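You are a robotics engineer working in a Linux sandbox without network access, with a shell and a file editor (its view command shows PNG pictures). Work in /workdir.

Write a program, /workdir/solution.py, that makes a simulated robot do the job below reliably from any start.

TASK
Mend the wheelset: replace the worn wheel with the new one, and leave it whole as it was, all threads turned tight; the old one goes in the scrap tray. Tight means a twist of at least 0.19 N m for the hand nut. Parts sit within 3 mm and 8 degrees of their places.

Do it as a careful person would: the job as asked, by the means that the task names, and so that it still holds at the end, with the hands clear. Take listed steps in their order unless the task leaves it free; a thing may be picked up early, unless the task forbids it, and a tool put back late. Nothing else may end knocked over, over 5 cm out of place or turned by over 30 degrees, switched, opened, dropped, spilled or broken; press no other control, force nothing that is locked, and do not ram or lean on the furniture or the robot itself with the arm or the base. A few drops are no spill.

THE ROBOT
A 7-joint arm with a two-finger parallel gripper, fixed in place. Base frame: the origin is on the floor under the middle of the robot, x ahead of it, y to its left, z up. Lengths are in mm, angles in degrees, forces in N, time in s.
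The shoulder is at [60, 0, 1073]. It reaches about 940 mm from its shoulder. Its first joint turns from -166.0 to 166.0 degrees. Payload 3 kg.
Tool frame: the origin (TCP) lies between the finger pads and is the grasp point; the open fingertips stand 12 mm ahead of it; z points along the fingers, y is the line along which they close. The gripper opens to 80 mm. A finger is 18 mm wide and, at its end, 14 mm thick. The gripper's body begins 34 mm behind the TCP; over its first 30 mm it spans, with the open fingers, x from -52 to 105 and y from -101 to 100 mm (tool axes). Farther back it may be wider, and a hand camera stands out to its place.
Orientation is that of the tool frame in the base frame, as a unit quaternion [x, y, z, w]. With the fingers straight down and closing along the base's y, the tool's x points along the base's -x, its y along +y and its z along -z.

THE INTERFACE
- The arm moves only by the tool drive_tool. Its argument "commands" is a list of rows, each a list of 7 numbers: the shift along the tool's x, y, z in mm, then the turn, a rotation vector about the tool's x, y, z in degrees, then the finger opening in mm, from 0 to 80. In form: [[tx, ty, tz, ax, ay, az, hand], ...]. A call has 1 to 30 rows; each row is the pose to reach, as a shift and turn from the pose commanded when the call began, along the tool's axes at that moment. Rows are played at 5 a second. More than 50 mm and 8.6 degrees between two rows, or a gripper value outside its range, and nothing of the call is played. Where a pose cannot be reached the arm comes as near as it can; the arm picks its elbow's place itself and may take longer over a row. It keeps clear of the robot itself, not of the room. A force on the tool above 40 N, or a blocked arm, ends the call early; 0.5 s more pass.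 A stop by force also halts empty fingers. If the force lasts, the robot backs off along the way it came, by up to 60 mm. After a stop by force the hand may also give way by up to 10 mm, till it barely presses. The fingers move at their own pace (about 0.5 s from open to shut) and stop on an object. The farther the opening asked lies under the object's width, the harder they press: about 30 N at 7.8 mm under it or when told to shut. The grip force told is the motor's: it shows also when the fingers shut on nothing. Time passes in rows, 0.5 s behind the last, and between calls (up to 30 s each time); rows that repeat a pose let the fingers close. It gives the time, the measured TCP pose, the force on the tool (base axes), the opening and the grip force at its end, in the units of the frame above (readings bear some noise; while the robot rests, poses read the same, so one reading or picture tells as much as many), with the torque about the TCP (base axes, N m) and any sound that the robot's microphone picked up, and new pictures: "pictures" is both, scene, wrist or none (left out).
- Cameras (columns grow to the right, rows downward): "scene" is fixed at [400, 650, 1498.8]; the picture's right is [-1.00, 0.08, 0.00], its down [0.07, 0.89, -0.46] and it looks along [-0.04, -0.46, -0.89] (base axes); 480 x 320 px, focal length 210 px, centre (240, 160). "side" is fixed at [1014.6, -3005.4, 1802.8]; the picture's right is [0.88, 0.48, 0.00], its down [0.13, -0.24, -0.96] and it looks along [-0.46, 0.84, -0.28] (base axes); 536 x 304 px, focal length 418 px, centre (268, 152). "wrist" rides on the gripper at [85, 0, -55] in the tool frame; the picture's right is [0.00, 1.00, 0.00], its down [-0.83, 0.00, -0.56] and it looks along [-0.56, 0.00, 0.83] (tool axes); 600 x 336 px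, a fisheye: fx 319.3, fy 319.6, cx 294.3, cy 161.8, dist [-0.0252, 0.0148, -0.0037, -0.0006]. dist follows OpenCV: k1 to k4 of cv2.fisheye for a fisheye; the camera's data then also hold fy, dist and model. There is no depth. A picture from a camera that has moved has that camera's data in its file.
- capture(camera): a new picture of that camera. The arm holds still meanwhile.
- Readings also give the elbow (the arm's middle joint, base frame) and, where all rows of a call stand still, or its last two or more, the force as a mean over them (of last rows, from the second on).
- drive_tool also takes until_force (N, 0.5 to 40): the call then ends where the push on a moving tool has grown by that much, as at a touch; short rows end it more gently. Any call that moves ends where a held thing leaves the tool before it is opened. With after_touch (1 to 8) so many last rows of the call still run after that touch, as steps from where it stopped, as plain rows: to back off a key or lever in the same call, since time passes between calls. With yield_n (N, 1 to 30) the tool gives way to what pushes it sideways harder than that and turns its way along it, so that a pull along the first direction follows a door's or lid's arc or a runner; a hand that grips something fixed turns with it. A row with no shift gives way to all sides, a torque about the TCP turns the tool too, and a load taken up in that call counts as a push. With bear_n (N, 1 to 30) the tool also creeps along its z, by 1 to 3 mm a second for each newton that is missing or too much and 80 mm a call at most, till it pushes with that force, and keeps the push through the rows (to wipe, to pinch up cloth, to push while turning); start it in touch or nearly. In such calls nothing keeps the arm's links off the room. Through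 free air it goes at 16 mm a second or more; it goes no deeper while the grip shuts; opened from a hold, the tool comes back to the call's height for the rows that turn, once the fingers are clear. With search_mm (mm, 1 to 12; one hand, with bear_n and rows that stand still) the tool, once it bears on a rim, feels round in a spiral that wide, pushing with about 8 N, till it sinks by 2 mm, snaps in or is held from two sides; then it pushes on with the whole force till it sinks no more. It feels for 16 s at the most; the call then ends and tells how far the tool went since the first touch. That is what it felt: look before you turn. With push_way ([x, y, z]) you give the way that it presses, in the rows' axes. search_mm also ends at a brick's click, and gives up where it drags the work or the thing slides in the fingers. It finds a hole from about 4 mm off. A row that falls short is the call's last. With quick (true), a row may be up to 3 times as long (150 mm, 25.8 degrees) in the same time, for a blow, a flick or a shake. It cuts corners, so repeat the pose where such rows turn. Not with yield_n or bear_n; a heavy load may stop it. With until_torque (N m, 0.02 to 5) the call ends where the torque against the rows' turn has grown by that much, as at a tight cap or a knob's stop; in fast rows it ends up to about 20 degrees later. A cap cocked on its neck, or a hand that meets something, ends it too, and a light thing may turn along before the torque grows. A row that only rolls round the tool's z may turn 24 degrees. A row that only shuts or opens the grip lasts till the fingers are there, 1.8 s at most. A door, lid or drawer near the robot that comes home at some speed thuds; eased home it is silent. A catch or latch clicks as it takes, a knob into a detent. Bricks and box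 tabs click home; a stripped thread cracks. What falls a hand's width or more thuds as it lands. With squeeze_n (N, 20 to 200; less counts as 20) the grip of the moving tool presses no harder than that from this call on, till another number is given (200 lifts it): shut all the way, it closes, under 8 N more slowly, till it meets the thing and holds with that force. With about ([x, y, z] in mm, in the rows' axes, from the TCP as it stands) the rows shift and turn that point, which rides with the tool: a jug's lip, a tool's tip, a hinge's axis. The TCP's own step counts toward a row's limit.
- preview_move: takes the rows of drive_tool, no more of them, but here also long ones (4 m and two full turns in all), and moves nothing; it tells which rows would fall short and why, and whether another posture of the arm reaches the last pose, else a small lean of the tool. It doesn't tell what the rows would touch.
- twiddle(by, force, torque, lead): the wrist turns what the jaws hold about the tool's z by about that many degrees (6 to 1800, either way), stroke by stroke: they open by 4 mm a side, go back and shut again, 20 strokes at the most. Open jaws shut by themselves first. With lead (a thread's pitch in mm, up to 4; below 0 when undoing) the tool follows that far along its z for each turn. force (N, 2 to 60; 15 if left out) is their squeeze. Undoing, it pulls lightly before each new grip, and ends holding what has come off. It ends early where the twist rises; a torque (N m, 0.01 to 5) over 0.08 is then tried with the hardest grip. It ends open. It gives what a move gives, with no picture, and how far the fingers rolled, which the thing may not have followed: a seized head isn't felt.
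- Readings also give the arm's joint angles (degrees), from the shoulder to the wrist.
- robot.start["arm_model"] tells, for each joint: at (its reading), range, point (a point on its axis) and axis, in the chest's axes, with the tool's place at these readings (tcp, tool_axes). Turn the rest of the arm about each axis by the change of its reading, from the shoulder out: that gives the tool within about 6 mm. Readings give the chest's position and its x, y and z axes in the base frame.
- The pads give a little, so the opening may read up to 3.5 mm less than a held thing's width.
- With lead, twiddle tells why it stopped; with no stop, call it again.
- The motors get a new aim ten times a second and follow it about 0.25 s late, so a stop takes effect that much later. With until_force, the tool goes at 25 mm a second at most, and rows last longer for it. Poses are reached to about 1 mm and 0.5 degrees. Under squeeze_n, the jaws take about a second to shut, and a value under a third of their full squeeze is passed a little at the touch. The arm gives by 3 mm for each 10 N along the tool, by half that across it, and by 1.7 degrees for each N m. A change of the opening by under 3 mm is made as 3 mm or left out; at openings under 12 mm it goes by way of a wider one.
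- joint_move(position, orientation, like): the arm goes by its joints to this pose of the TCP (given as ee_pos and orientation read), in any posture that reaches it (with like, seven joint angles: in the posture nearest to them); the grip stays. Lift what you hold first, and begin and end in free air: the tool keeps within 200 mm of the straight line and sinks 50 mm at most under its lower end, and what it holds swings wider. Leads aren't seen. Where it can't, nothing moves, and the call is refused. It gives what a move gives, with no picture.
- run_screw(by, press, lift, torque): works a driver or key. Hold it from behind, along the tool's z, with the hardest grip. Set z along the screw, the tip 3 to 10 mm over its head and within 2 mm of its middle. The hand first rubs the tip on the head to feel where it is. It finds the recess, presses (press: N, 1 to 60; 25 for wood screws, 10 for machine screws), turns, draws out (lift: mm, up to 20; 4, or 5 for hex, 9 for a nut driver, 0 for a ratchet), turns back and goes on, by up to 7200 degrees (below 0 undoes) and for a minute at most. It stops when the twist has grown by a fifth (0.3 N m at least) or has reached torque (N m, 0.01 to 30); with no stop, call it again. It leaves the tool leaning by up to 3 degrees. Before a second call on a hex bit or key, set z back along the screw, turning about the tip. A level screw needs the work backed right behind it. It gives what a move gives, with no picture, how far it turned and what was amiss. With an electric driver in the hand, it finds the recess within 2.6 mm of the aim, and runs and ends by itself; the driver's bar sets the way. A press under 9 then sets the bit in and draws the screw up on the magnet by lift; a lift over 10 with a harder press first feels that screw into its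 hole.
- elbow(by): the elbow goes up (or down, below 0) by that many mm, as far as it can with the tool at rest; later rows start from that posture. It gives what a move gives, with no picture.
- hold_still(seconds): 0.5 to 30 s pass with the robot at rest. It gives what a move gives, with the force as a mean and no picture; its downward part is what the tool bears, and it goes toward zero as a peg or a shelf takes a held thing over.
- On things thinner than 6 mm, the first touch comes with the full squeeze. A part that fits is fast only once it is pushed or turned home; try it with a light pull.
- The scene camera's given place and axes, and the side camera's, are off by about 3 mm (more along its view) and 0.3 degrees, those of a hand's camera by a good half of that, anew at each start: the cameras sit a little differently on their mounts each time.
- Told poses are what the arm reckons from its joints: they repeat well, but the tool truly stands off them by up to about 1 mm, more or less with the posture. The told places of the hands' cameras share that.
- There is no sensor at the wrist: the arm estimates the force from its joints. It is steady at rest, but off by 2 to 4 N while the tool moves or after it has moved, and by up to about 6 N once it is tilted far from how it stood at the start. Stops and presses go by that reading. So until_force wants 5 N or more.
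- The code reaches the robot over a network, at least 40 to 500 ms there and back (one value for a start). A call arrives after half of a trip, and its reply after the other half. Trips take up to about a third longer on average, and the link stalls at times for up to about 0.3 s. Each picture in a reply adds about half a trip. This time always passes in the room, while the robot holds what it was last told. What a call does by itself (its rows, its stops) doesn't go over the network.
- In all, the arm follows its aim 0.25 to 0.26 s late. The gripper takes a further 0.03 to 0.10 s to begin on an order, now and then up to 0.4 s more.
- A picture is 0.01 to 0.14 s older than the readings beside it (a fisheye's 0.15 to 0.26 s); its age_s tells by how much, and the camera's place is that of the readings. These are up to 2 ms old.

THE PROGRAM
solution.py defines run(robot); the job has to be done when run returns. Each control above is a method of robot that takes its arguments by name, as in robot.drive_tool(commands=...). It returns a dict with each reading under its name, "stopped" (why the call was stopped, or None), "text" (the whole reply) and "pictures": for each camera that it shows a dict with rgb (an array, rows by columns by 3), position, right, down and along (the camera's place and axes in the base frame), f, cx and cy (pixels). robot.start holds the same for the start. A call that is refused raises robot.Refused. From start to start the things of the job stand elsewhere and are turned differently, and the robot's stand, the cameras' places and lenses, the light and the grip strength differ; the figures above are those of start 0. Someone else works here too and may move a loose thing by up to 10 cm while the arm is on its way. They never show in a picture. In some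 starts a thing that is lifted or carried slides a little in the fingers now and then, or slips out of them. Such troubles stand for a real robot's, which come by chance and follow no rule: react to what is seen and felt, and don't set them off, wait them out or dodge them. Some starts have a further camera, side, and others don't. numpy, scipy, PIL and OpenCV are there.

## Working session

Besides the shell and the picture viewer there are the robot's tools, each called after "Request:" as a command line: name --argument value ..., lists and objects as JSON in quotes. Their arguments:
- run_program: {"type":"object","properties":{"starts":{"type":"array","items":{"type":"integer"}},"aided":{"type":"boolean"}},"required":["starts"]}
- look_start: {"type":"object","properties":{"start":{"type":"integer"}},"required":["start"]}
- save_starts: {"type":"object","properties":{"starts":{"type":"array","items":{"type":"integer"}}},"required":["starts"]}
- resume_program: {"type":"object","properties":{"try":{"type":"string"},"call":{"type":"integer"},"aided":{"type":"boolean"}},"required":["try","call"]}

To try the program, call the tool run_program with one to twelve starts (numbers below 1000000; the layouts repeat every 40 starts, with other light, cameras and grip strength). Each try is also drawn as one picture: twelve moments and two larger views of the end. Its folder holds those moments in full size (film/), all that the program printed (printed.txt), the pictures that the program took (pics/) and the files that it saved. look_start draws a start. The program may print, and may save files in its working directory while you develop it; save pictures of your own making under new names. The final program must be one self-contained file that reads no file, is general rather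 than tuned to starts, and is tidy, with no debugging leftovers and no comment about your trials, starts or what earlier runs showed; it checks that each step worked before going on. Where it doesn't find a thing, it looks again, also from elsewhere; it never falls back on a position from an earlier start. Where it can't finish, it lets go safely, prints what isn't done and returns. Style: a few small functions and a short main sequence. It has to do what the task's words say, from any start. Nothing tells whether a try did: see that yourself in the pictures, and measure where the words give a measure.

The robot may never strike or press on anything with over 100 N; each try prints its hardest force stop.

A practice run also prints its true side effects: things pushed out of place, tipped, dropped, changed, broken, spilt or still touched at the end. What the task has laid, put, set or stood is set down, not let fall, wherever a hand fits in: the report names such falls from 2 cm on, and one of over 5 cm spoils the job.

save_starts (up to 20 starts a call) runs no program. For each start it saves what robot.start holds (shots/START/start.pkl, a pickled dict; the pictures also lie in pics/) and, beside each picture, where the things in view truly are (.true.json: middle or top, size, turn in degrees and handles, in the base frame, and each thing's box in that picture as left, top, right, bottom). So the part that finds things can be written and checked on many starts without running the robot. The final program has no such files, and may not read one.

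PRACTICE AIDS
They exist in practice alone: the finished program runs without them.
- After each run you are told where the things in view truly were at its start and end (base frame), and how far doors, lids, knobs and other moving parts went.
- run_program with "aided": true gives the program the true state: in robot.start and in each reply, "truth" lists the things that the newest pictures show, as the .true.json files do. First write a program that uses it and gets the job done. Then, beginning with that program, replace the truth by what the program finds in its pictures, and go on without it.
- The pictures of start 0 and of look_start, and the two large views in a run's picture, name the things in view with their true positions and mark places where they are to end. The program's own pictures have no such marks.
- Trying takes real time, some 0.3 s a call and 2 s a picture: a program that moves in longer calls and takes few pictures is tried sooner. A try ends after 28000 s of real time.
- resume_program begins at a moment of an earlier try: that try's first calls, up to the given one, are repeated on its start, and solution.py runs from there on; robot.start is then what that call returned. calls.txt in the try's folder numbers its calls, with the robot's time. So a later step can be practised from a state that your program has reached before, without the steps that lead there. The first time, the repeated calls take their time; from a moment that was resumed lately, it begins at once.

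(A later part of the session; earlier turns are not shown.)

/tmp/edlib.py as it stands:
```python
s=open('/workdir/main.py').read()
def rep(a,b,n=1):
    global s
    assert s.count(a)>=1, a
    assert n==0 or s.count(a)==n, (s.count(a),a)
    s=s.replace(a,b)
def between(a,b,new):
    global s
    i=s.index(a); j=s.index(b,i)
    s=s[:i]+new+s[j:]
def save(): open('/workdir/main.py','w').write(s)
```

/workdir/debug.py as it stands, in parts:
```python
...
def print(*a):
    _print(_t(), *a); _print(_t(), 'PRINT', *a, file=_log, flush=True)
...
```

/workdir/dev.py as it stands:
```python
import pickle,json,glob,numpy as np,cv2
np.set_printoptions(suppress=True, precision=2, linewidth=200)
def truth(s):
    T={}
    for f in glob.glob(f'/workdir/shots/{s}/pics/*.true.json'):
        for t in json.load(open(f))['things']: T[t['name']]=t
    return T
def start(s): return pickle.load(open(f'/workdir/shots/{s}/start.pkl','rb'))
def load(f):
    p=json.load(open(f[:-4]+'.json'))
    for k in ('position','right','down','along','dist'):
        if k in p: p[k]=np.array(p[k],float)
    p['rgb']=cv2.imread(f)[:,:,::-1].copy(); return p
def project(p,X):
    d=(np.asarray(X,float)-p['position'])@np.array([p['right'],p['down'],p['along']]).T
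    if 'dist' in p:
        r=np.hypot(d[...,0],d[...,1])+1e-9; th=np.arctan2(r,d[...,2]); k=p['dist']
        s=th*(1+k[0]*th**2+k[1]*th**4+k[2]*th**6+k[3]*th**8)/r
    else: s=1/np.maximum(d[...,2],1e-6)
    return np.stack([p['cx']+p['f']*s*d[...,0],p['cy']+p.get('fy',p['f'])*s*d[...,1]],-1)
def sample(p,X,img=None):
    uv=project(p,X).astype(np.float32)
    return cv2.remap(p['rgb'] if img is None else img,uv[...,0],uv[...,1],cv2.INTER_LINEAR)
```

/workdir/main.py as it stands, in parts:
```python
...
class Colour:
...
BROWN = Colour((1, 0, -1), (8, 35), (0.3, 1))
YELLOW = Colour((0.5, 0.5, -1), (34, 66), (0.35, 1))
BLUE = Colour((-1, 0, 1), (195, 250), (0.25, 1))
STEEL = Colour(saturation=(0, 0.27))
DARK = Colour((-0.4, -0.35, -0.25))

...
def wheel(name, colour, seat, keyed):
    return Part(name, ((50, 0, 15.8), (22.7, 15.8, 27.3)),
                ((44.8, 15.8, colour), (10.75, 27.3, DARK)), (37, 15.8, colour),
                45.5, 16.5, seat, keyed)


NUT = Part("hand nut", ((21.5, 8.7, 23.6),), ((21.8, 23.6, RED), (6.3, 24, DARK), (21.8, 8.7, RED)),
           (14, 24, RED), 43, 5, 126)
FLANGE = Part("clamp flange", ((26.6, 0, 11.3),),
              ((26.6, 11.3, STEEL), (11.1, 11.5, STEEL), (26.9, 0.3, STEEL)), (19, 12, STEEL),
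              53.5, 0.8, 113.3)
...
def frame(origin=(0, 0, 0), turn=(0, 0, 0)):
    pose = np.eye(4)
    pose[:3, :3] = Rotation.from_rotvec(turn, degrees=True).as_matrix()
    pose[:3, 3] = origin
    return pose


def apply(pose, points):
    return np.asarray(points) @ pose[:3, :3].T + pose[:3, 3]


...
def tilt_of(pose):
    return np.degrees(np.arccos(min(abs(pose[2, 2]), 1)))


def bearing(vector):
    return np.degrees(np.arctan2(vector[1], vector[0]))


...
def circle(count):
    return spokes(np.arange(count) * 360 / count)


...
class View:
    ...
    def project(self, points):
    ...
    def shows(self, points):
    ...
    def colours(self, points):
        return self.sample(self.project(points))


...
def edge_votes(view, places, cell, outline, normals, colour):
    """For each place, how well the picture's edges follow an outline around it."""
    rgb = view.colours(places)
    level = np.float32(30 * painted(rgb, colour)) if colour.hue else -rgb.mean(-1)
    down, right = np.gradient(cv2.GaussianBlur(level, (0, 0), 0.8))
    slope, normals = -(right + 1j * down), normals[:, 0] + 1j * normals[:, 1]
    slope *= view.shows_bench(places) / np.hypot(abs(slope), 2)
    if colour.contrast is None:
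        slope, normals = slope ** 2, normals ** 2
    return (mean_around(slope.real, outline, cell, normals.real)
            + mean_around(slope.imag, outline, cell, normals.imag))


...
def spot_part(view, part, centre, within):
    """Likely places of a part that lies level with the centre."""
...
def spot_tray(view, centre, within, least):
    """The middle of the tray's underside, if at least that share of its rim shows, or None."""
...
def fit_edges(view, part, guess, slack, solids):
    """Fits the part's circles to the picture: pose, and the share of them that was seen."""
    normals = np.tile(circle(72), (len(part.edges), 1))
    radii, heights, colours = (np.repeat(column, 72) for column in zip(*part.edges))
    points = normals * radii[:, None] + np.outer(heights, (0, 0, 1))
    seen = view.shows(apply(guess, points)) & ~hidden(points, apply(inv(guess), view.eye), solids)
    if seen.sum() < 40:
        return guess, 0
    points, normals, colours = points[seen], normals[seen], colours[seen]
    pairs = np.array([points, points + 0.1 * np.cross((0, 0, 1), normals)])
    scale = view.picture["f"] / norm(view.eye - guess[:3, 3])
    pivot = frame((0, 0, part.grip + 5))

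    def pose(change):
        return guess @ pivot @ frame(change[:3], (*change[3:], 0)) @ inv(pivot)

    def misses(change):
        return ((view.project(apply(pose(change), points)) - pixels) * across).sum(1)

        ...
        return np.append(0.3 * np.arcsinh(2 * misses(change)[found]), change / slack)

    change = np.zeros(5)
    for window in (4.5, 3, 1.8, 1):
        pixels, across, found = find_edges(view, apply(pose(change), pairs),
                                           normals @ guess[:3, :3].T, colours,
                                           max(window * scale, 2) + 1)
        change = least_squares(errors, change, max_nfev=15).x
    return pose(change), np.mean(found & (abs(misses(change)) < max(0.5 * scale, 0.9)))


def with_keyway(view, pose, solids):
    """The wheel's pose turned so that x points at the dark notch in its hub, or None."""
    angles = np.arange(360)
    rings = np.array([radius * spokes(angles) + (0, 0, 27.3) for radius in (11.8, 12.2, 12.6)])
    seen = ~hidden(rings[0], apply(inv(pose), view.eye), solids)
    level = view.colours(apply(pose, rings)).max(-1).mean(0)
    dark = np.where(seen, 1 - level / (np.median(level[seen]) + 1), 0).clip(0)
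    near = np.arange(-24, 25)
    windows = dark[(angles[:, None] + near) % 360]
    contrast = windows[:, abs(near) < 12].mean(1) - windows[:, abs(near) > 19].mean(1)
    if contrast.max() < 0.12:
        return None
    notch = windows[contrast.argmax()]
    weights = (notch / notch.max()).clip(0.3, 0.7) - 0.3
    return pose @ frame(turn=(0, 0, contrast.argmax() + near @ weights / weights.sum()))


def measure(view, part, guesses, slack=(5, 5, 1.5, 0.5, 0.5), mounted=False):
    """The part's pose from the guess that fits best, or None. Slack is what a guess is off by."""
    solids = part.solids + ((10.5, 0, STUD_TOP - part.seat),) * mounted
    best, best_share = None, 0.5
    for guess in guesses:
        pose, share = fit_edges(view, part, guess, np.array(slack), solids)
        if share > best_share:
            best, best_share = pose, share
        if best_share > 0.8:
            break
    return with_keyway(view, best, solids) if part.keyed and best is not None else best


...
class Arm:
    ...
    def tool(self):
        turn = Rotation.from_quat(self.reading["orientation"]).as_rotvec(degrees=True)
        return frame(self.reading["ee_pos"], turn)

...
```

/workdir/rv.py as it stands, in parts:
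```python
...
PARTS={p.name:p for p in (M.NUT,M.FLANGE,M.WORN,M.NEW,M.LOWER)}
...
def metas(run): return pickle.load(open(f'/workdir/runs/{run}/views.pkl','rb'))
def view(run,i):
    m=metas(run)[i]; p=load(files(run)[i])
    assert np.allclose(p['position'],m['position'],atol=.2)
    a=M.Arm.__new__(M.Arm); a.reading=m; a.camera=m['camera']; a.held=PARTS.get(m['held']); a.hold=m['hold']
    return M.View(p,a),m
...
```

View /workdir/v/a.png

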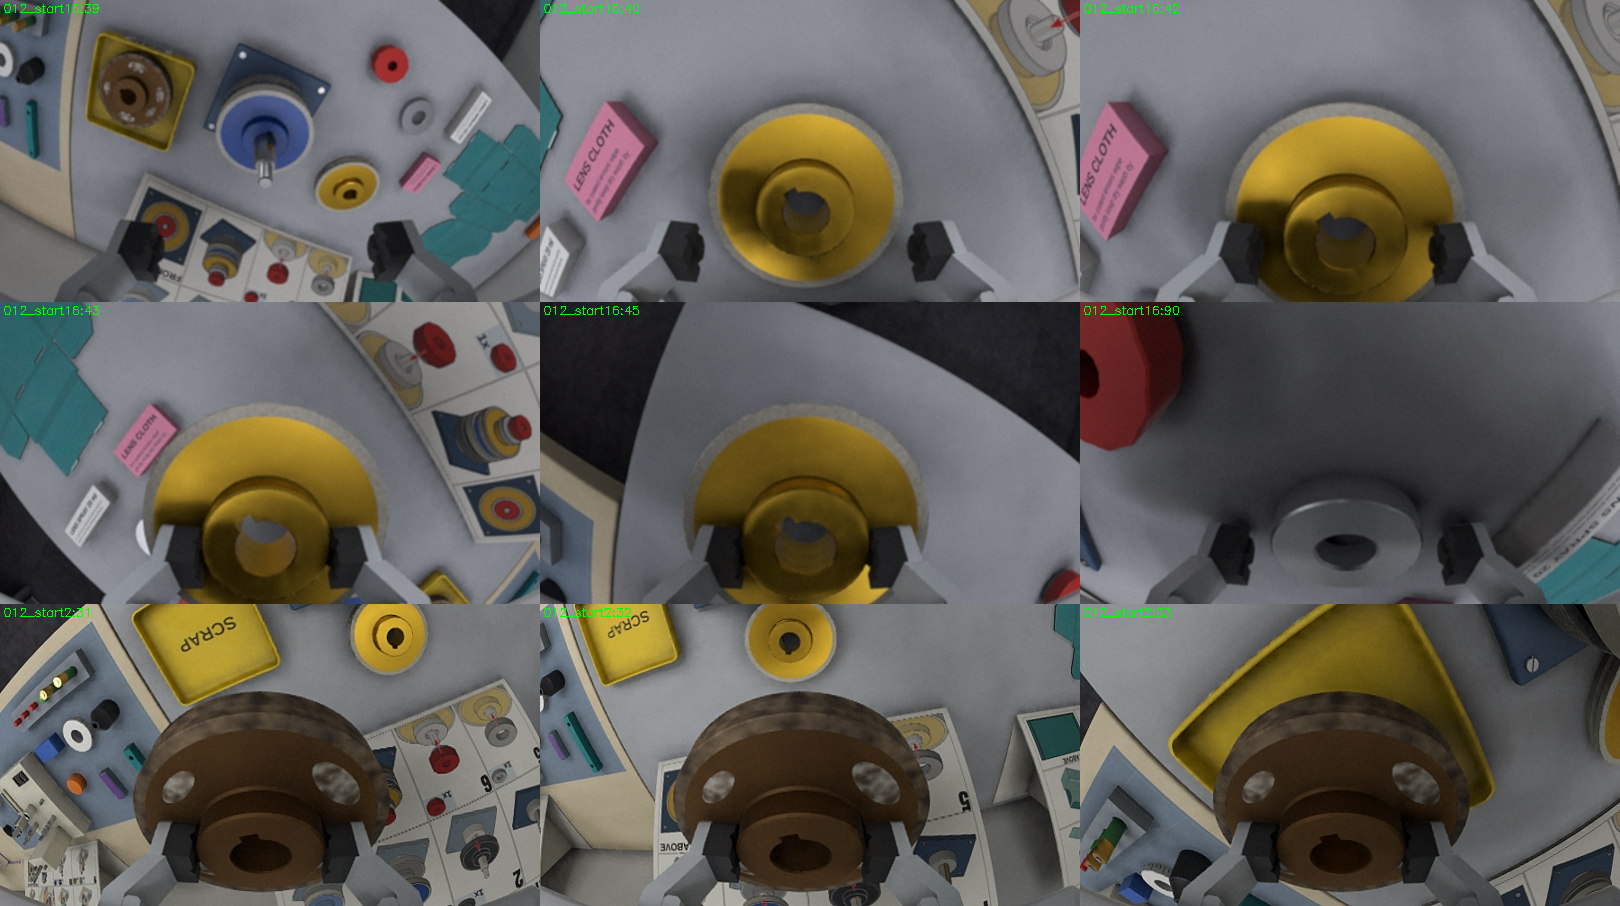

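```bash
cd /workdir && cat > ev.py <<'E'
"""offline evaluation of the measurements logged in aided runs"""
from rv import *
import re,sys
def cases(run):
    out=[];i=None
    for l in open(f'/workdir/runs/{run}/log.txt'):
        m=re.search(r'VIEW (\d+)',l)
        if m: i=int(m.group(1))
        m=re.search(r'MEASURE (\w+ \w+)',l)
        if m and i>6 and (i,m.group(1)) not in out: out.append((i,m.group(1)))
    return out
def true_pose(m,name):
    t=[t for t in m['truth'] or [] if t['name']==name]
    if not t: return None
    t=t[0]; return M.frame(np.array(t['centre'])-(0,0,t['size'][2]/2),(0,0,t['yaw']-90))
def evaluate(runs,names=None,verbose=False):
    rng=np.random.default_rng(0); res={}
    for run in runs:
        for i,name in cases(run):
            if names and name not in names: continue
            v,m=view(run,i); part=PARTS[name]; T=true_pose(m,name)
            if T is None: continue
            foot=true_pose(metas(run)[0],'hand nut')[:2,3]
            held=m['held']==name; mounted=not held and np.linalg.norm(T[:2,3]-foot)<5
            if held: g=v.arm.tool@m['hold']; slack=(3,.3,3,.2,3)
            else: g=M.frame(T[:3,3]+rng.normal(0,1,3)*(1,1,.5)); slack=(1,1,4,.7,.7) if mounted else (5,5,1.5,.5,.5)
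            if held:
                ax=m['hold'][:3,2]; g=v.arm.tool@M.frame(m['hold'][:3,3]*(1,0,1),(0,np.degrees(np.arctan2(ax[0],ax[2])),0))
            solids=part.solids+((10.5,0,M.STUD_TOP-part.seat),)*bool(mounted)
            p,sh=M.fit_edges(v,part,g,np.array(slack),solids)
            h=14 if 'wheel' in name else 6 if 'fl' in name else 12
            e=M.apply(p,(0,0,h))-M.apply(T,(0,0,h)); k=np.nan
            if part.keyed:
                q=M.with_keyway(v,part,p,solids) if M.with_keyway.__code__.co_argcount==4 else M.with_keyway(v,p,solids)
                k=99 if q is None else (M.bearing(q[:3,0])-M.bearing(T[:3,0])+180)%360-180
            kind='held' if held else 'mounted' if mounted else 'lying'
            if M.tilt_of(v.arm.tool)>12: kind+='-leant'
            res.setdefault((name,kind),[]).append((sh,np.linalg.norm(e[:2]),abs(e[2]),abs(k),f'{run}:{i}'))
    for k,r in sorted(res.items()):
        a=np.array([x[:4] for x in r])
        print(f'{k[0]:16s}{k[1]:12s} n {len(r):3d} share min {a[:,0].min():.2f} med {np.median(a[:,0]):.2f} | xy mean {a[:,1].mean():.2f} max {a[:,1].max():.2f} | z max {a[:,2].max():.2f} | key mean {a[:,3].mean():.1f} max {a[:,3].max():.1f}', r[a[:,0].argmin()][4], r[a[:,1].argmax()][4], r[a[:,3].argmax()][4])
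    return res
if __name__=='__main__':
    evaluate([r.split('/')[-1] for a in sys.argv[1:] for r in sorted(glob.glob(f'/workdir/runs/{a}*'))])
E
python3 ev.py 012; cat > /tmp/ed.py <<'E'
exec(open('/tmp/edlib.py').read())
rep('(10.75, 27.3, DARK)','(10.75, 27.3, ANY)')
rep('(6.3, 24, DARK)','(6.3, 24, ANY)')
rep('DARK = Colour((-0.4, -0.35, -0.25))','ANY = Colour()')
rep('else -rgb.mean(-1)','else rgb.max(-1)')
rep('def with_keyway(view, pose, solids)','def with_keyway(view, part, pose, solids)')
rep('with_keyway(view, best, solids)','with_keyway(view, part, best, solids)')
rep('view.colours(apply(pose, rings)).max(-1).mean(0)','(view.colours(apply(pose, rings)).mean(0) @ part.face[2].contrast).clip(0)')
save()
E
python3 /tmp/ed.py; echo; python3 ev.py 012; cat > /tmp/t.py <<'E'
import sys; sys.path.insert(0,'/workdir')
from rv import *
_p=M.peaks
def pk(votes,*x,**k):
    global mx; mx=votes.max(); return _p(votes,*x,**k)
M.peaks=pk
for i in range(27,34):
    v,m=view('012_start2',i); print(i,M.spot_tray(v,np.array([645.6,306.2,740.3]),330,0.1),mx)
E
python3 /tmp/t.py; python3 rv.py 3 0.9 012_start2:27,28,29,30
```

```text
clamp flange    held         n  16 share min 0.55 med 0.69 | xy mean 0.70 max 1.14 | z max 1.27 | key mean nan max nan 012_start2:20 012_start5:44 012_start16:18
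clamp flange    lying        n  16 share min 0.55 med 0.65 | xy mean 0.71 max 1.17 | z max 0.97 | key mean nan max nan 012_start19:49 012_start19:47 012_start16:87
clamp flange    mounted      n  20 share min 0.73 med 0.85 | xy mean 0.54 max 1.39 | z max 2.47 | key mean nan max nan 012_start5:17 012_start16:14 012_start16:14
hand nut        held         n  16 share min 0.85 med 0.88 | xy mean 0.67 max 1.43 | z max 0.99 | key mean nan max nan 012_start16:98 012_start5:13 012_start16:11
hand nut        lying        n  16 share min 0.81 med 0.90 | xy mean 0.76 max 1.61 | z max 0.63 | key mean nan max nan 012_start16:94 012_start5:46 012_start16:94
hand nut        mounted      n  20 share min 0.76 med 0.83 | xy mean 0.54 max 1.36 | z max 0.90 | key mean nan max nan 012_start16:9 012_start5:7 012_start16:7
new wheel       held         n   8 share min 0.82 med 0.93 | xy mean 0.57 max 0.93 | z max 1.14 | key mean 0.9 max 3.2 012_start16:84 012_start2:42 012_start5:37
new wheel       held-leant   n  19 share min 0.43 med 0.45 | xy mean 0.48 max 0.76 | z max 2.02 | key mean 86.9 max 166.3 012_start16:43 012_start16:47 012_start16:43
new wheel       lying        n  17 share min 0.85 med 0.93 | xy mean 0.58 max 1.25 | z max 1.00 | key mean 1.0 max 2.4 012_start19:40 012_start19:43 012_start2:39
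new wheel       lying-leant  n   3 share min 0.72 med 0.74 | xy mean 0.42 max 0.44 | z max 0.72 | key mean 2.4 max 2.7 012_start16:42 012_start16:40 012_start16:42
new wheel       mounted      n   4 share min 0.93 med 0.94 | xy mean 0.46 max 0.77 | z max 0.50 | key mean 1.2 max 2.2 012_start16:86 012_start5:38 012_start5:38
polishing wheel mounted      n   8 share min 0.89 med 0.92 | xy mean 0.68 max 1.10 | z max 0.51 | key mean 0.7 max 1.6 012_start2:35 012_start5:30 012_start16:37
worn wheel      held         n   8 share min 0.65 med 0.81 | xy mean 0.51 max 1.09 | z max 1.10 | key mean nan max nan 012_start16:35 012_start19:36 012_start16:26
worn wheel      mounted      n  16 share min 0.34 med 0.90 | xy mean 0.65 max 1.82 | z max 4.31 | key mean nan max nan 012_start5:24 012_start5:24 012_start16:22

clamp flange    held         n  16 share min 0.55 med 0.69 | xy mean 0.70 max 1.14 | z max 1.27 | key mean nan max nan 012_start2:20 012_start5:44 012_start16:18
clamp flange    lying        n  16 share min 0.55 med 0.65 | xy mean 0.71 max 1.17 | z max 0.97 | key mean nan max nan 012_start19:49 012_start19:47 012_start16:87
clamp flange    mounted      n  20 share min 0.73 med 0.85 | xy mean 0.54 max 1.39 | z max 2.47 | key mean nan max nan 012_start5:17 012_start16:14 012_start16:14
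hand nut        held         n  16 share min 0.85 med 0.88 | xy mean 0.66 max 1.39 | z max 0.99 | key mean nan max nan 012_start16:98 012_start5:13 012_start16:11
hand nut        lying        n  16 share min 0.81 med 0.90 | xy mean 0.76 max 1.60 | z max 0.58 | key mean nan max nan 012_start16:94 012_start5:46 012_start16:94
hand nut        mounted      n  20 share min 0.85 med 0.90 | xy mean 0.54 max 1.40 | z max 0.85 | key mean nan max nan 012_start19:10 012_start5:7 012_start16:7
new wheel       held         n   8 share min 0.82 med 0.93 | xy mean 0.57 max 0.93 | z max 1.14 | key mean 1.3 max 3.3 012_start16:84 012_start2:42 012_start5:37
new wheel       held-leant   n  19 share min 0.82 med 0.87 | xy mean 0.50 max 0.81 | z max 1.05 | key mean 3.5 max 4.3 012_start16:51 012_start16:47 012_start16:53
new wheel       lying        n  17 share min 0.84 med 0.91 | xy mean 0.58 max 1.25 | z max 0.98 | key mean 1.0 max 2.0 012_start19:40 012_start19:43 012_start2:37
new wheel       lying-leant  n   3 share min 0.74 med 0.89 | xy mean 0.39 max 0.42 | z max 0.67 | key mean 1.0 max 1.4 012_start16:42 012_start16:41 012_start16:41
new wheel       mounted      n   4 share min 0.94 med 0.94 | xy mean 0.46 max 0.77 | z max 0.50 | key mean 1.0 max 2.3 012_start16:86 012_start5:38 012_start5:38
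polishing wheel mounted      n   8 share min 0.89 med 0.92 | xy mean 0.68 max 1.11 | z max 0.49 | key mean 1.3 max 4.3 012_start2:35 012_start5:30 012_start19:38
worn wheel      held         n   8 share min 0.65 med 0.79 | xy mean 0.49 max 1.09 | z max 1.10 | key mean nan max nan 012_start16:35 012_start19:36 012_start16:26
worn wheel      mounted      n  16 share min 0.52 med 0.83 | xy mean 0.59 max 1.49 | z max 4.79 | key mean nan max nan 012_start5:24 012_start5:22 012_start16:22
27 [788.1 226.2 740.3] 0.4784258
28 [790.6 226.2 740.3] 0.46355504
29 [788.1 228.7 740.3] 0.46013725
30 [788.1 228.7 740.3] 0.4714626
31 [788.1 226.2 740.3] 0.4806014
32 [788.1 228.7 740.3] 0.572561
33 [788.1 226.2 740.3] 0.4902159
```

View /workdir/v/a.png

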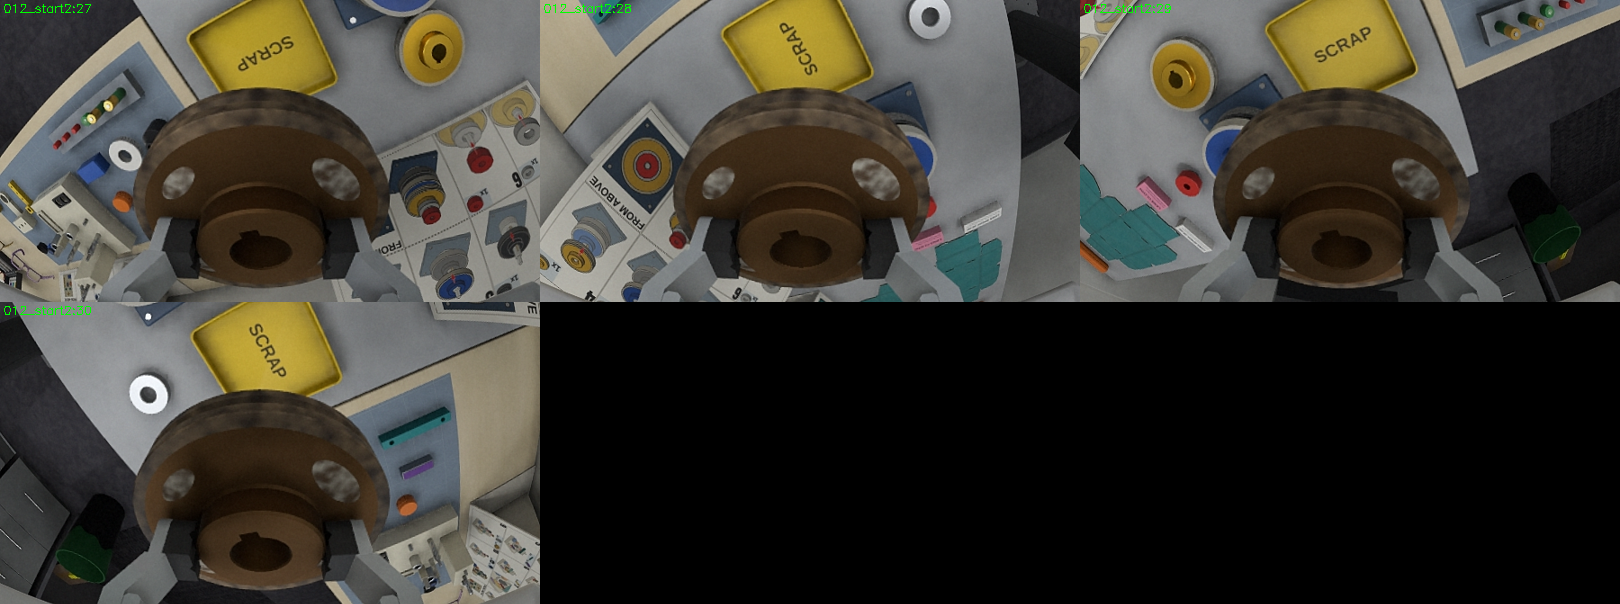

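```bash
cd /workdir && cat > ov.py <<'E'
"""overlay of the last edge search: ov.py part run:i,j ..."""
from ev import *
name=sys.argv[1]; part=[p for n,p in PARTS.items() if name in n][0]; ims=[]
_f=M.find_edges
def fe(view,points,*a):
    global last; r=_f(view,points,*a); last=(view.project(points[0]),*r); return r
M.find_edges=fe
for a in sys.argv[2:]:
    run,idx=a.split(':')
    for i in map(int,idx.split(',')):
        v,m=view(run,i); T=true_pose(m,part.name)
        held=m['held']==part.name
        foot=true_pose(metas(run)[0],'hand nut')[:2,3]; mounted=not held and np.linalg.norm(T[:2,3]-foot)<5
        g=v.arm.tool@m['hold'] if held else T
        p,sh=M.fit_edges(v,part,g,np.array((3,.3,3,.2,3) if held else (5,5,1.5,.5,.5)),part.solids+((10.5,0,M.STUD_TOP-part.seat),)*bool(mounted))
        mod,pix,ac,found=last; lo=mod.min(0)-12; hi=mod.max(0)+12; k=min(520/(hi-lo)[0],400/(hi-lo)[1])
        im=cv2.warpAffine(v.picture['rgb'][:,:,::-1].copy(),np.float32([[k,0,-lo[0]*k],[0,k,-lo[1]*k]]),(520,400),flags=cv2.INTER_CUBIC)
        for q,e,f in zip(mod,pix,found):
            cv2.circle(im,tuple(np.int32((q-lo)*k).tolist()),1,(255,0,0),-1)
            cv2.circle(im,tuple(np.int32((e-lo)*k).tolist()),1,(0,255,0) if f else (0,0,255),-1)
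        cv2.putText(im,f'{run}:{i} {sh:.2f}',(3,12),0,0.4,(0,255,0),1); ims.append(im)
while len(ims)%3: ims.append(0*ims[0])
cv2.imwrite('/workdir/v/a.png',np.vstack([np.hstack(ims[i:i+3]) for i in range(0,len(ims),3)]))
E
python3 ov.py flange 012_start2:18,20 012_start19:49,48,47 012_start16:90,88,87,14
```

```text
(no output)
```

View /workdir/v/a.png

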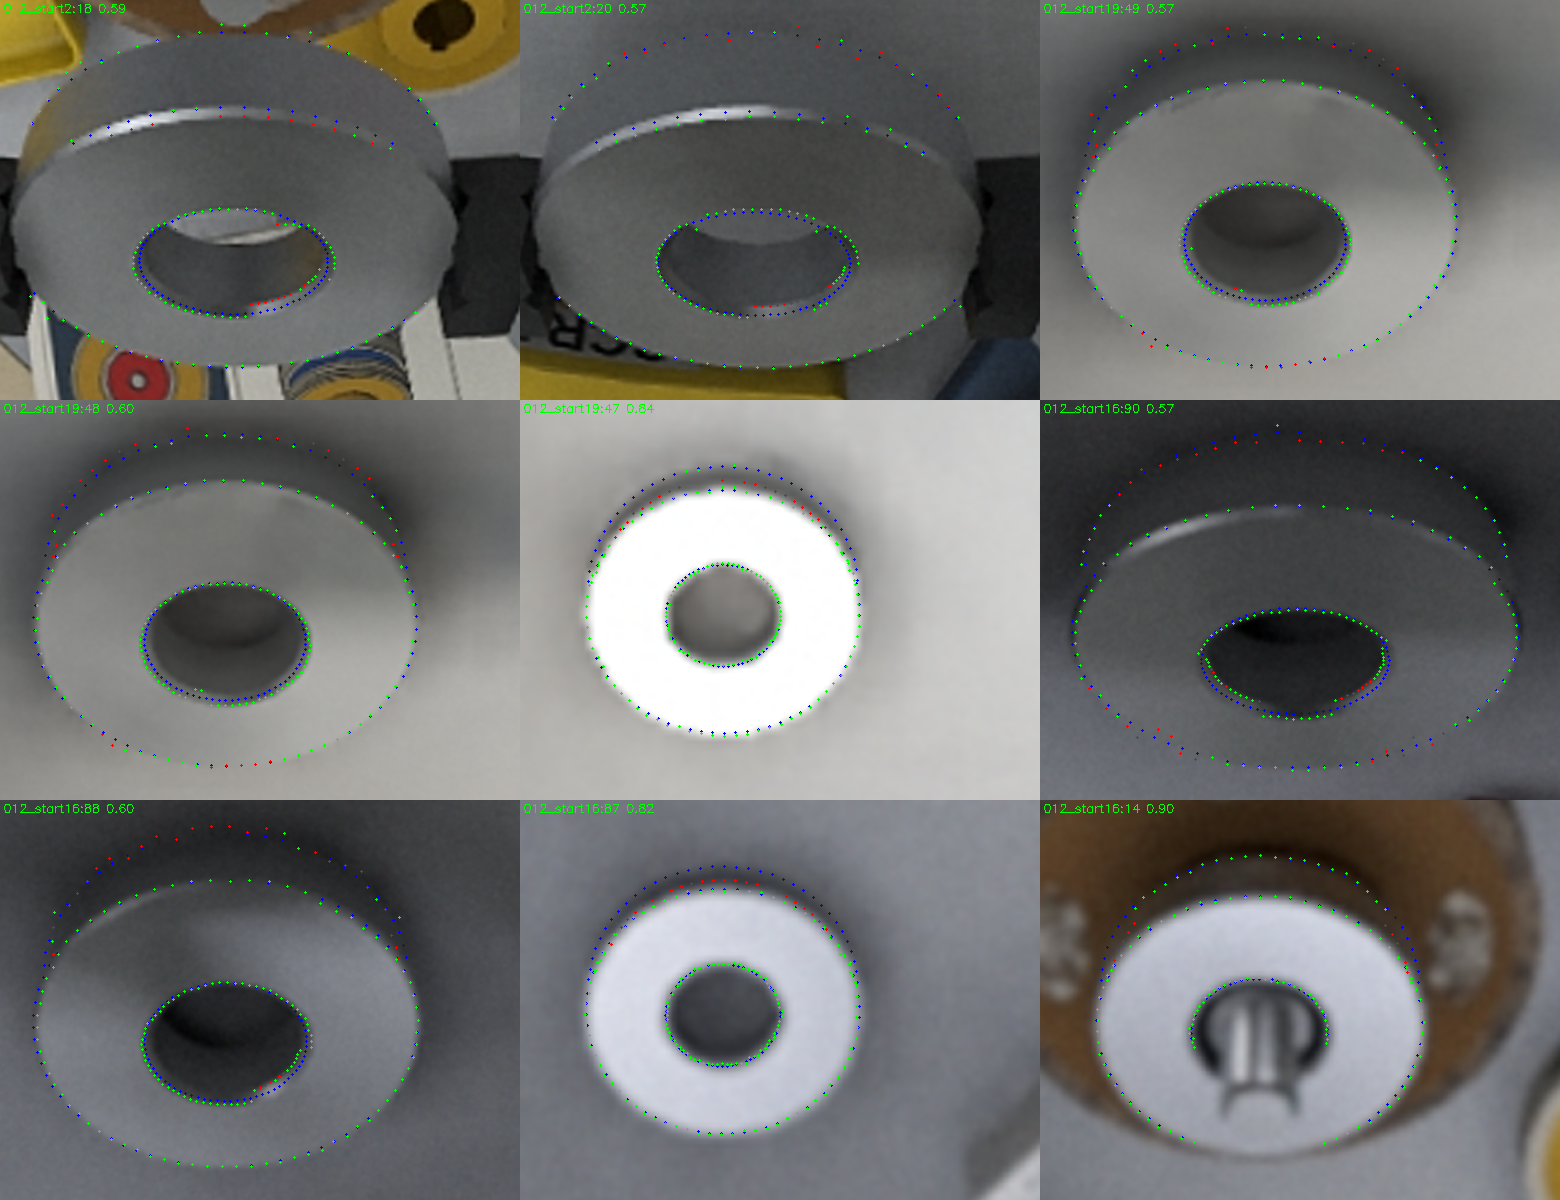

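```bash
cd /workdir && cat > /tmp/ed.py <<'E'
exec(open('/tmp/edlib.py').read())
rep('((26.6, 11.3, STEEL), (11.1, 11.5, STEEL), (26.9, 0.3, STEEL))','((26.5, 11.6, STEEL), (11.5, 12, STEEL), (26.9, 0.5, STEEL))')
rep('''    if seen.sum() < 40:
        return guess, 0
''','''    circles = np.flatnonzero(seen) // 72
    if min(sum(circles == 0), sum(circles == 1)) < 12:
        return guess, 0
''')
rep('''    return pose(change), np.mean(found & (abs(misses(change)) < max(0.5 * scale, 0.9)))
''','''    met = found & (abs(misses(change)) < max(0.55 * scale, 0.8))
    return pose(change), np.sqrt(met[circles == 0].mean() * met[circles == 1].mean())
''')
rep('(34, 66), (0.35, 1))','(34, 66), (0.42, 1))')
save()
E
python3 /tmp/ed.py; python3 ev.py 012; cat > fp.py <<'E'
"""false fits: every part searched in every view"""
from ev import *
runs=[r.split('/')[-1] for a in sys.argv[1:] for r in sorted(glob.glob(f'/workdir/runs/{a}*'))]
_p=M.peaks
def pk(votes,places,least,count=3):
    r=_p(votes,places,least,count); global V
    V=[votes.ravel()[np.linalg.norm(places.reshape(-1,3)-x,axis=1).argmin()] for x in r]; return r
M.peaks=pk
T={};F={};Z={}
for run in runs:
    ms=metas(run); foot=true_pose(ms[0],'hand nut')[:3,3]-(0,0,126)
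    for i in range(7,len(ms)):
        v,m=view(run,i)
        if m['held']: continue
        for part in (M.NUT,M.FLANGE,M.WORN,M.NEW):
            t=true_pose(m,part.name); got=False
            cands=[(M.frame(x),w,False) for x,w in zip(M.spot_part(v,part,foot,340),V)]
            if i%3==0: cands+=[(M.frame(foot+(0,0,part.seat+u)),0,True) for u in range(0,int(M.STUD_TOP-part.seat),5)]
            for g,w,mo in cands:
                p,sh=M.fit_edges(v,part,g,np.array((1,1,4,.7,.7) if mo else (5,5,1.5,.5,.5)),part.solids+((10.5,0,M.STUD_TOP-part.seat),)*mo)
                ok=t is not None and np.linalg.norm((p-t)[:3,3])<6
                got|=ok
                if ok and not mo: T.setdefault(part.name,[]).append((round(sh,2),round(float(w),2),f'{run}:{i}'))
                if not ok: F.setdefault((part.name,mo),[]).append((round(sh,2),round(float(w),2),f'{run}:{i}',np.int32(p[:3,3]-foot).tolist()))
            if t is not None and t[2,3]<750 and not got and v.shows(M.apply(t,M.circle(12)*part.solids[0][0]+(0,0,15))).mean()>.7: Z.setdefault(part.name,[]).append(f'{run}:{i}')
for k,r in T.items(): print('TRUE',k,len(r),[tuple(map(str,x)) for x in sorted(r)[:5]],'votes',sorted(x[1] for x in r)[:5])
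for k,r in F.items():
    print('FALSE',k,len(r))
    for x in sorted(r)[::-1][:4]: print('    ',*x)
print('MISSED',Z)
E
time python3 fp.py 012
```

```text
clamp flange    held         n  16 share min 0.62 med 0.74 | xy mean 0.54 max 1.03 | z max 0.80 | key mean nan max nan 012_start5:43 012_start5:18 012_start16:18
clamp flange    lying        n  16 share min 0.60 med 0.86 | xy mean 0.69 max 1.12 | z max 1.25 | key mean nan max nan 012_start16:90 012_start19:47 012_start16:87
clamp flange    mounted      n  20 share min 0.68 med 0.87 | xy mean 0.54 max 1.49 | z max 2.52 | key mean nan max nan 012_start16:17 012_start16:14 012_start16:14
hand nut        held         n  16 share min 0.64 med 0.77 | xy mean 0.66 max 1.39 | z max 0.99 | key mean nan max nan 012_start16:98 012_start5:13 012_start16:11
hand nut        lying        n  16 share min 0.82 med 0.94 | xy mean 0.76 max 1.60 | z max 0.58 | key mean nan max nan 012_start16:97 012_start5:46 012_start16:94
hand nut        mounted      n  20 share min 0.82 med 0.88 | xy mean 0.54 max 1.40 | z max 0.85 | key mean nan max nan 012_start19:10 012_start5:7 012_start16:7
new wheel       held         n   8 share min 0.85 med 0.95 | xy mean 0.57 max 0.93 | z max 1.14 | key mean 1.3 max 3.3 012_start16:84 012_start2:42 012_start5:37
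new wheel       held-leant   n  19 share min 0.86 med 0.91 | xy mean 0.50 max 0.81 | z max 1.05 | key mean 3.5 max 4.3 012_start16:53 012_start16:47 012_start16:53
new wheel       lying        n  17 share min 0.84 med 0.95 | xy mean 0.58 max 1.25 | z max 0.98 | key mean 1.0 max 2.0 012_start19:40 012_start19:43 012_start2:37
new wheel       lying-leant  n   3 share min 0.82 med 0.88 | xy mean 0.39 max 0.42 | z max 0.67 | key mean 1.0 max 1.4 012_start16:42 012_start16:41 012_start16:41
new wheel       mounted      n   4 share min 0.92 med 0.92 | xy mean 0.46 max 0.77 | z max 0.50 | key mean 1.0 max 2.3 012_start16:86 012_start5:38 012_start5:38
polishing wheel mounted      n   8 share min 0.84 med 0.88 | xy mean 0.68 max 1.11 | z max 0.49 | key mean 1.3 max 4.3 012_start2:35 012_start5:30 012_start19:38
worn wheel      held         n   8 share min 0.62 med 0.82 | xy mean 0.49 max 1.09 | z max 1.10 | key mean nan max nan 012_start16:35 012_start19:36 012_start16:26
worn wheel      mounted      n  16 share min 0.56 med 0.80 | xy mean 0.59 max 1.49 | z max 4.79 | key mean nan max nan 012_start5:24 012_start5:22 012_start16:22
TRUE new wheel 69 [('0', '0.15', '012_start16:10'), ('0', '0.28', '012_start16:23'), ('0', '0.28', '012_start16:24'), ('0.51', '0.24', '012_start2:23'), ('0.51', '0.24', '012_start2:24')] votes [0.15, 0.24, 0.24, 0.25, 0.27]
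TRUE hand nut 79 [('0.82', '0.85', '012_start16:97'), ('0.83', '0.87', '012_start16:94'), ('0.85', '0.84', '012_start2:54'), ('0.88', '0.97', '012_start16:87'), ('0.89', '0.86', '012_start16:95')] votes [0.18, 0.23, 0.64, 0.64, 0.74]
TRUE clamp flange 50 [('0.6', '0.7', '012_start16:90'), ('0.66', '0.79', '012_start16:23'), ('0.68', '0.79', '012_start16:24'), ('0.7', '0.77', '012_start16:25'), ('0.7', '0.8', '012_start16:21')] votes [0.37, 0.53, 0.65, 0.7, 0.7]
TRUE worn wheel 28 [('0.58', '0.49', '012_start2:51'), ('0.7', '0.34', '012_start19:47'), ('0.72', '0.18', '012_start19:46'), ('0.75', '0.56', '012_start2:44'), ('0.75', '0.57', '012_start19:54')] votes [0.18, 0.34, 0.44, 0.46, 0.46]
FALSE ('hand nut', False) 97
     0.64 0.35 012_start5:32 [-57, 320, 0]
     0.61 0.31 012_start5:14 [-56, 320, 0]
     0.61 0.31 012_start19:21 [186, 256, 0]
     0.59 0.33 012_start5:22 [-57, 320, 0]
FALSE ('clamp flange', False) 320
     0.6 0.49 012_start2:37 [163, 251, 0]
     0.59 0.44 012_start5:14 [-56, 276, 0]
     0.59 0.42 012_start2:43 [162, 265, 0]
     0.58 0.45 012_start5:22 [-56, 277, 0]
FALSE ('new wheel', False) 103
     0.46 0.24 012_start2:51 [76, 308, 0]
     0.38 0.3 012_start5:39 [64, 70, 0]
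     0.38 0.18 012_start19:23 [71, 273, 1]
     0.34 0.17 012_start19:8 [69, 266, 0]
FALSE ('hand nut', True) 156
     0.33 0.0 012_start16:24 [0, 0, 143]
     0.27 0.0 012_start19:15 [-1, 0, 141]
     0.24 0.0 012_start19:24 [0, 0, 144]
     0.24 0.0 012_start19:24 [0, 0, 132]
FALSE ('clamp flange', True) 260
     0.46 0.0 012_start5:24 [-1, 0, 146]
     0.38 0.0 012_start19:24 [2, 0, 147]
     0.37 0.0 012_start5:24 [0, 0, 125]
     0.37 0.0 012_start5:15 [0, 0, 139]
FALSE ('worn wheel', True) 463
     0.94 0.0 012_start5:39 [0, 0, 86]
     0.94 0.0 012_start5:39 [0, 0, 86]
     0.92 0.0 012_start16:87 [0, 0, 86]
     0.92 0.0 012_start16:87 [0, 0, 86]
FALSE ('new wheel', True) 469
     0.94 0.0 012_start19:21 [0, 0, 85]
     0.93 0.0 012_start19:21 [0, 0, 86]
     0.88 0.0 012_start5:24 [0, 0, 86]
     0.86 0.0 012_start16:21 [0, 0, 87]
FALSE ('worn wheel', False) 66
     0.72 0.29 012_start2:38 [142, -84, 1]
     0.71 0.32 012_start16:87 [45, -163, 0]
     0.69 0.3 012_start2:39 [142, -83, 1]
     0.67 0.48 012_start16:80 [45, -159, 0]
MISSED {'worn wheel': ['012_start16:80', '012_start16:94', '012_start16:100', '012_start5:39'], 'new wheel': ['012_start19:7', '012_start19:8', '012_start19:9', '012_start19:10', '012_start19:15', '012_start19:16', '012_start19:17', '012_start19:23', '012_start19:24', '012_start19:25', '012_start2:10', '012_start2:17', '012_start2:25']}
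real	5m5.721s
user	4m44.982s
sys	0m28.091s
```

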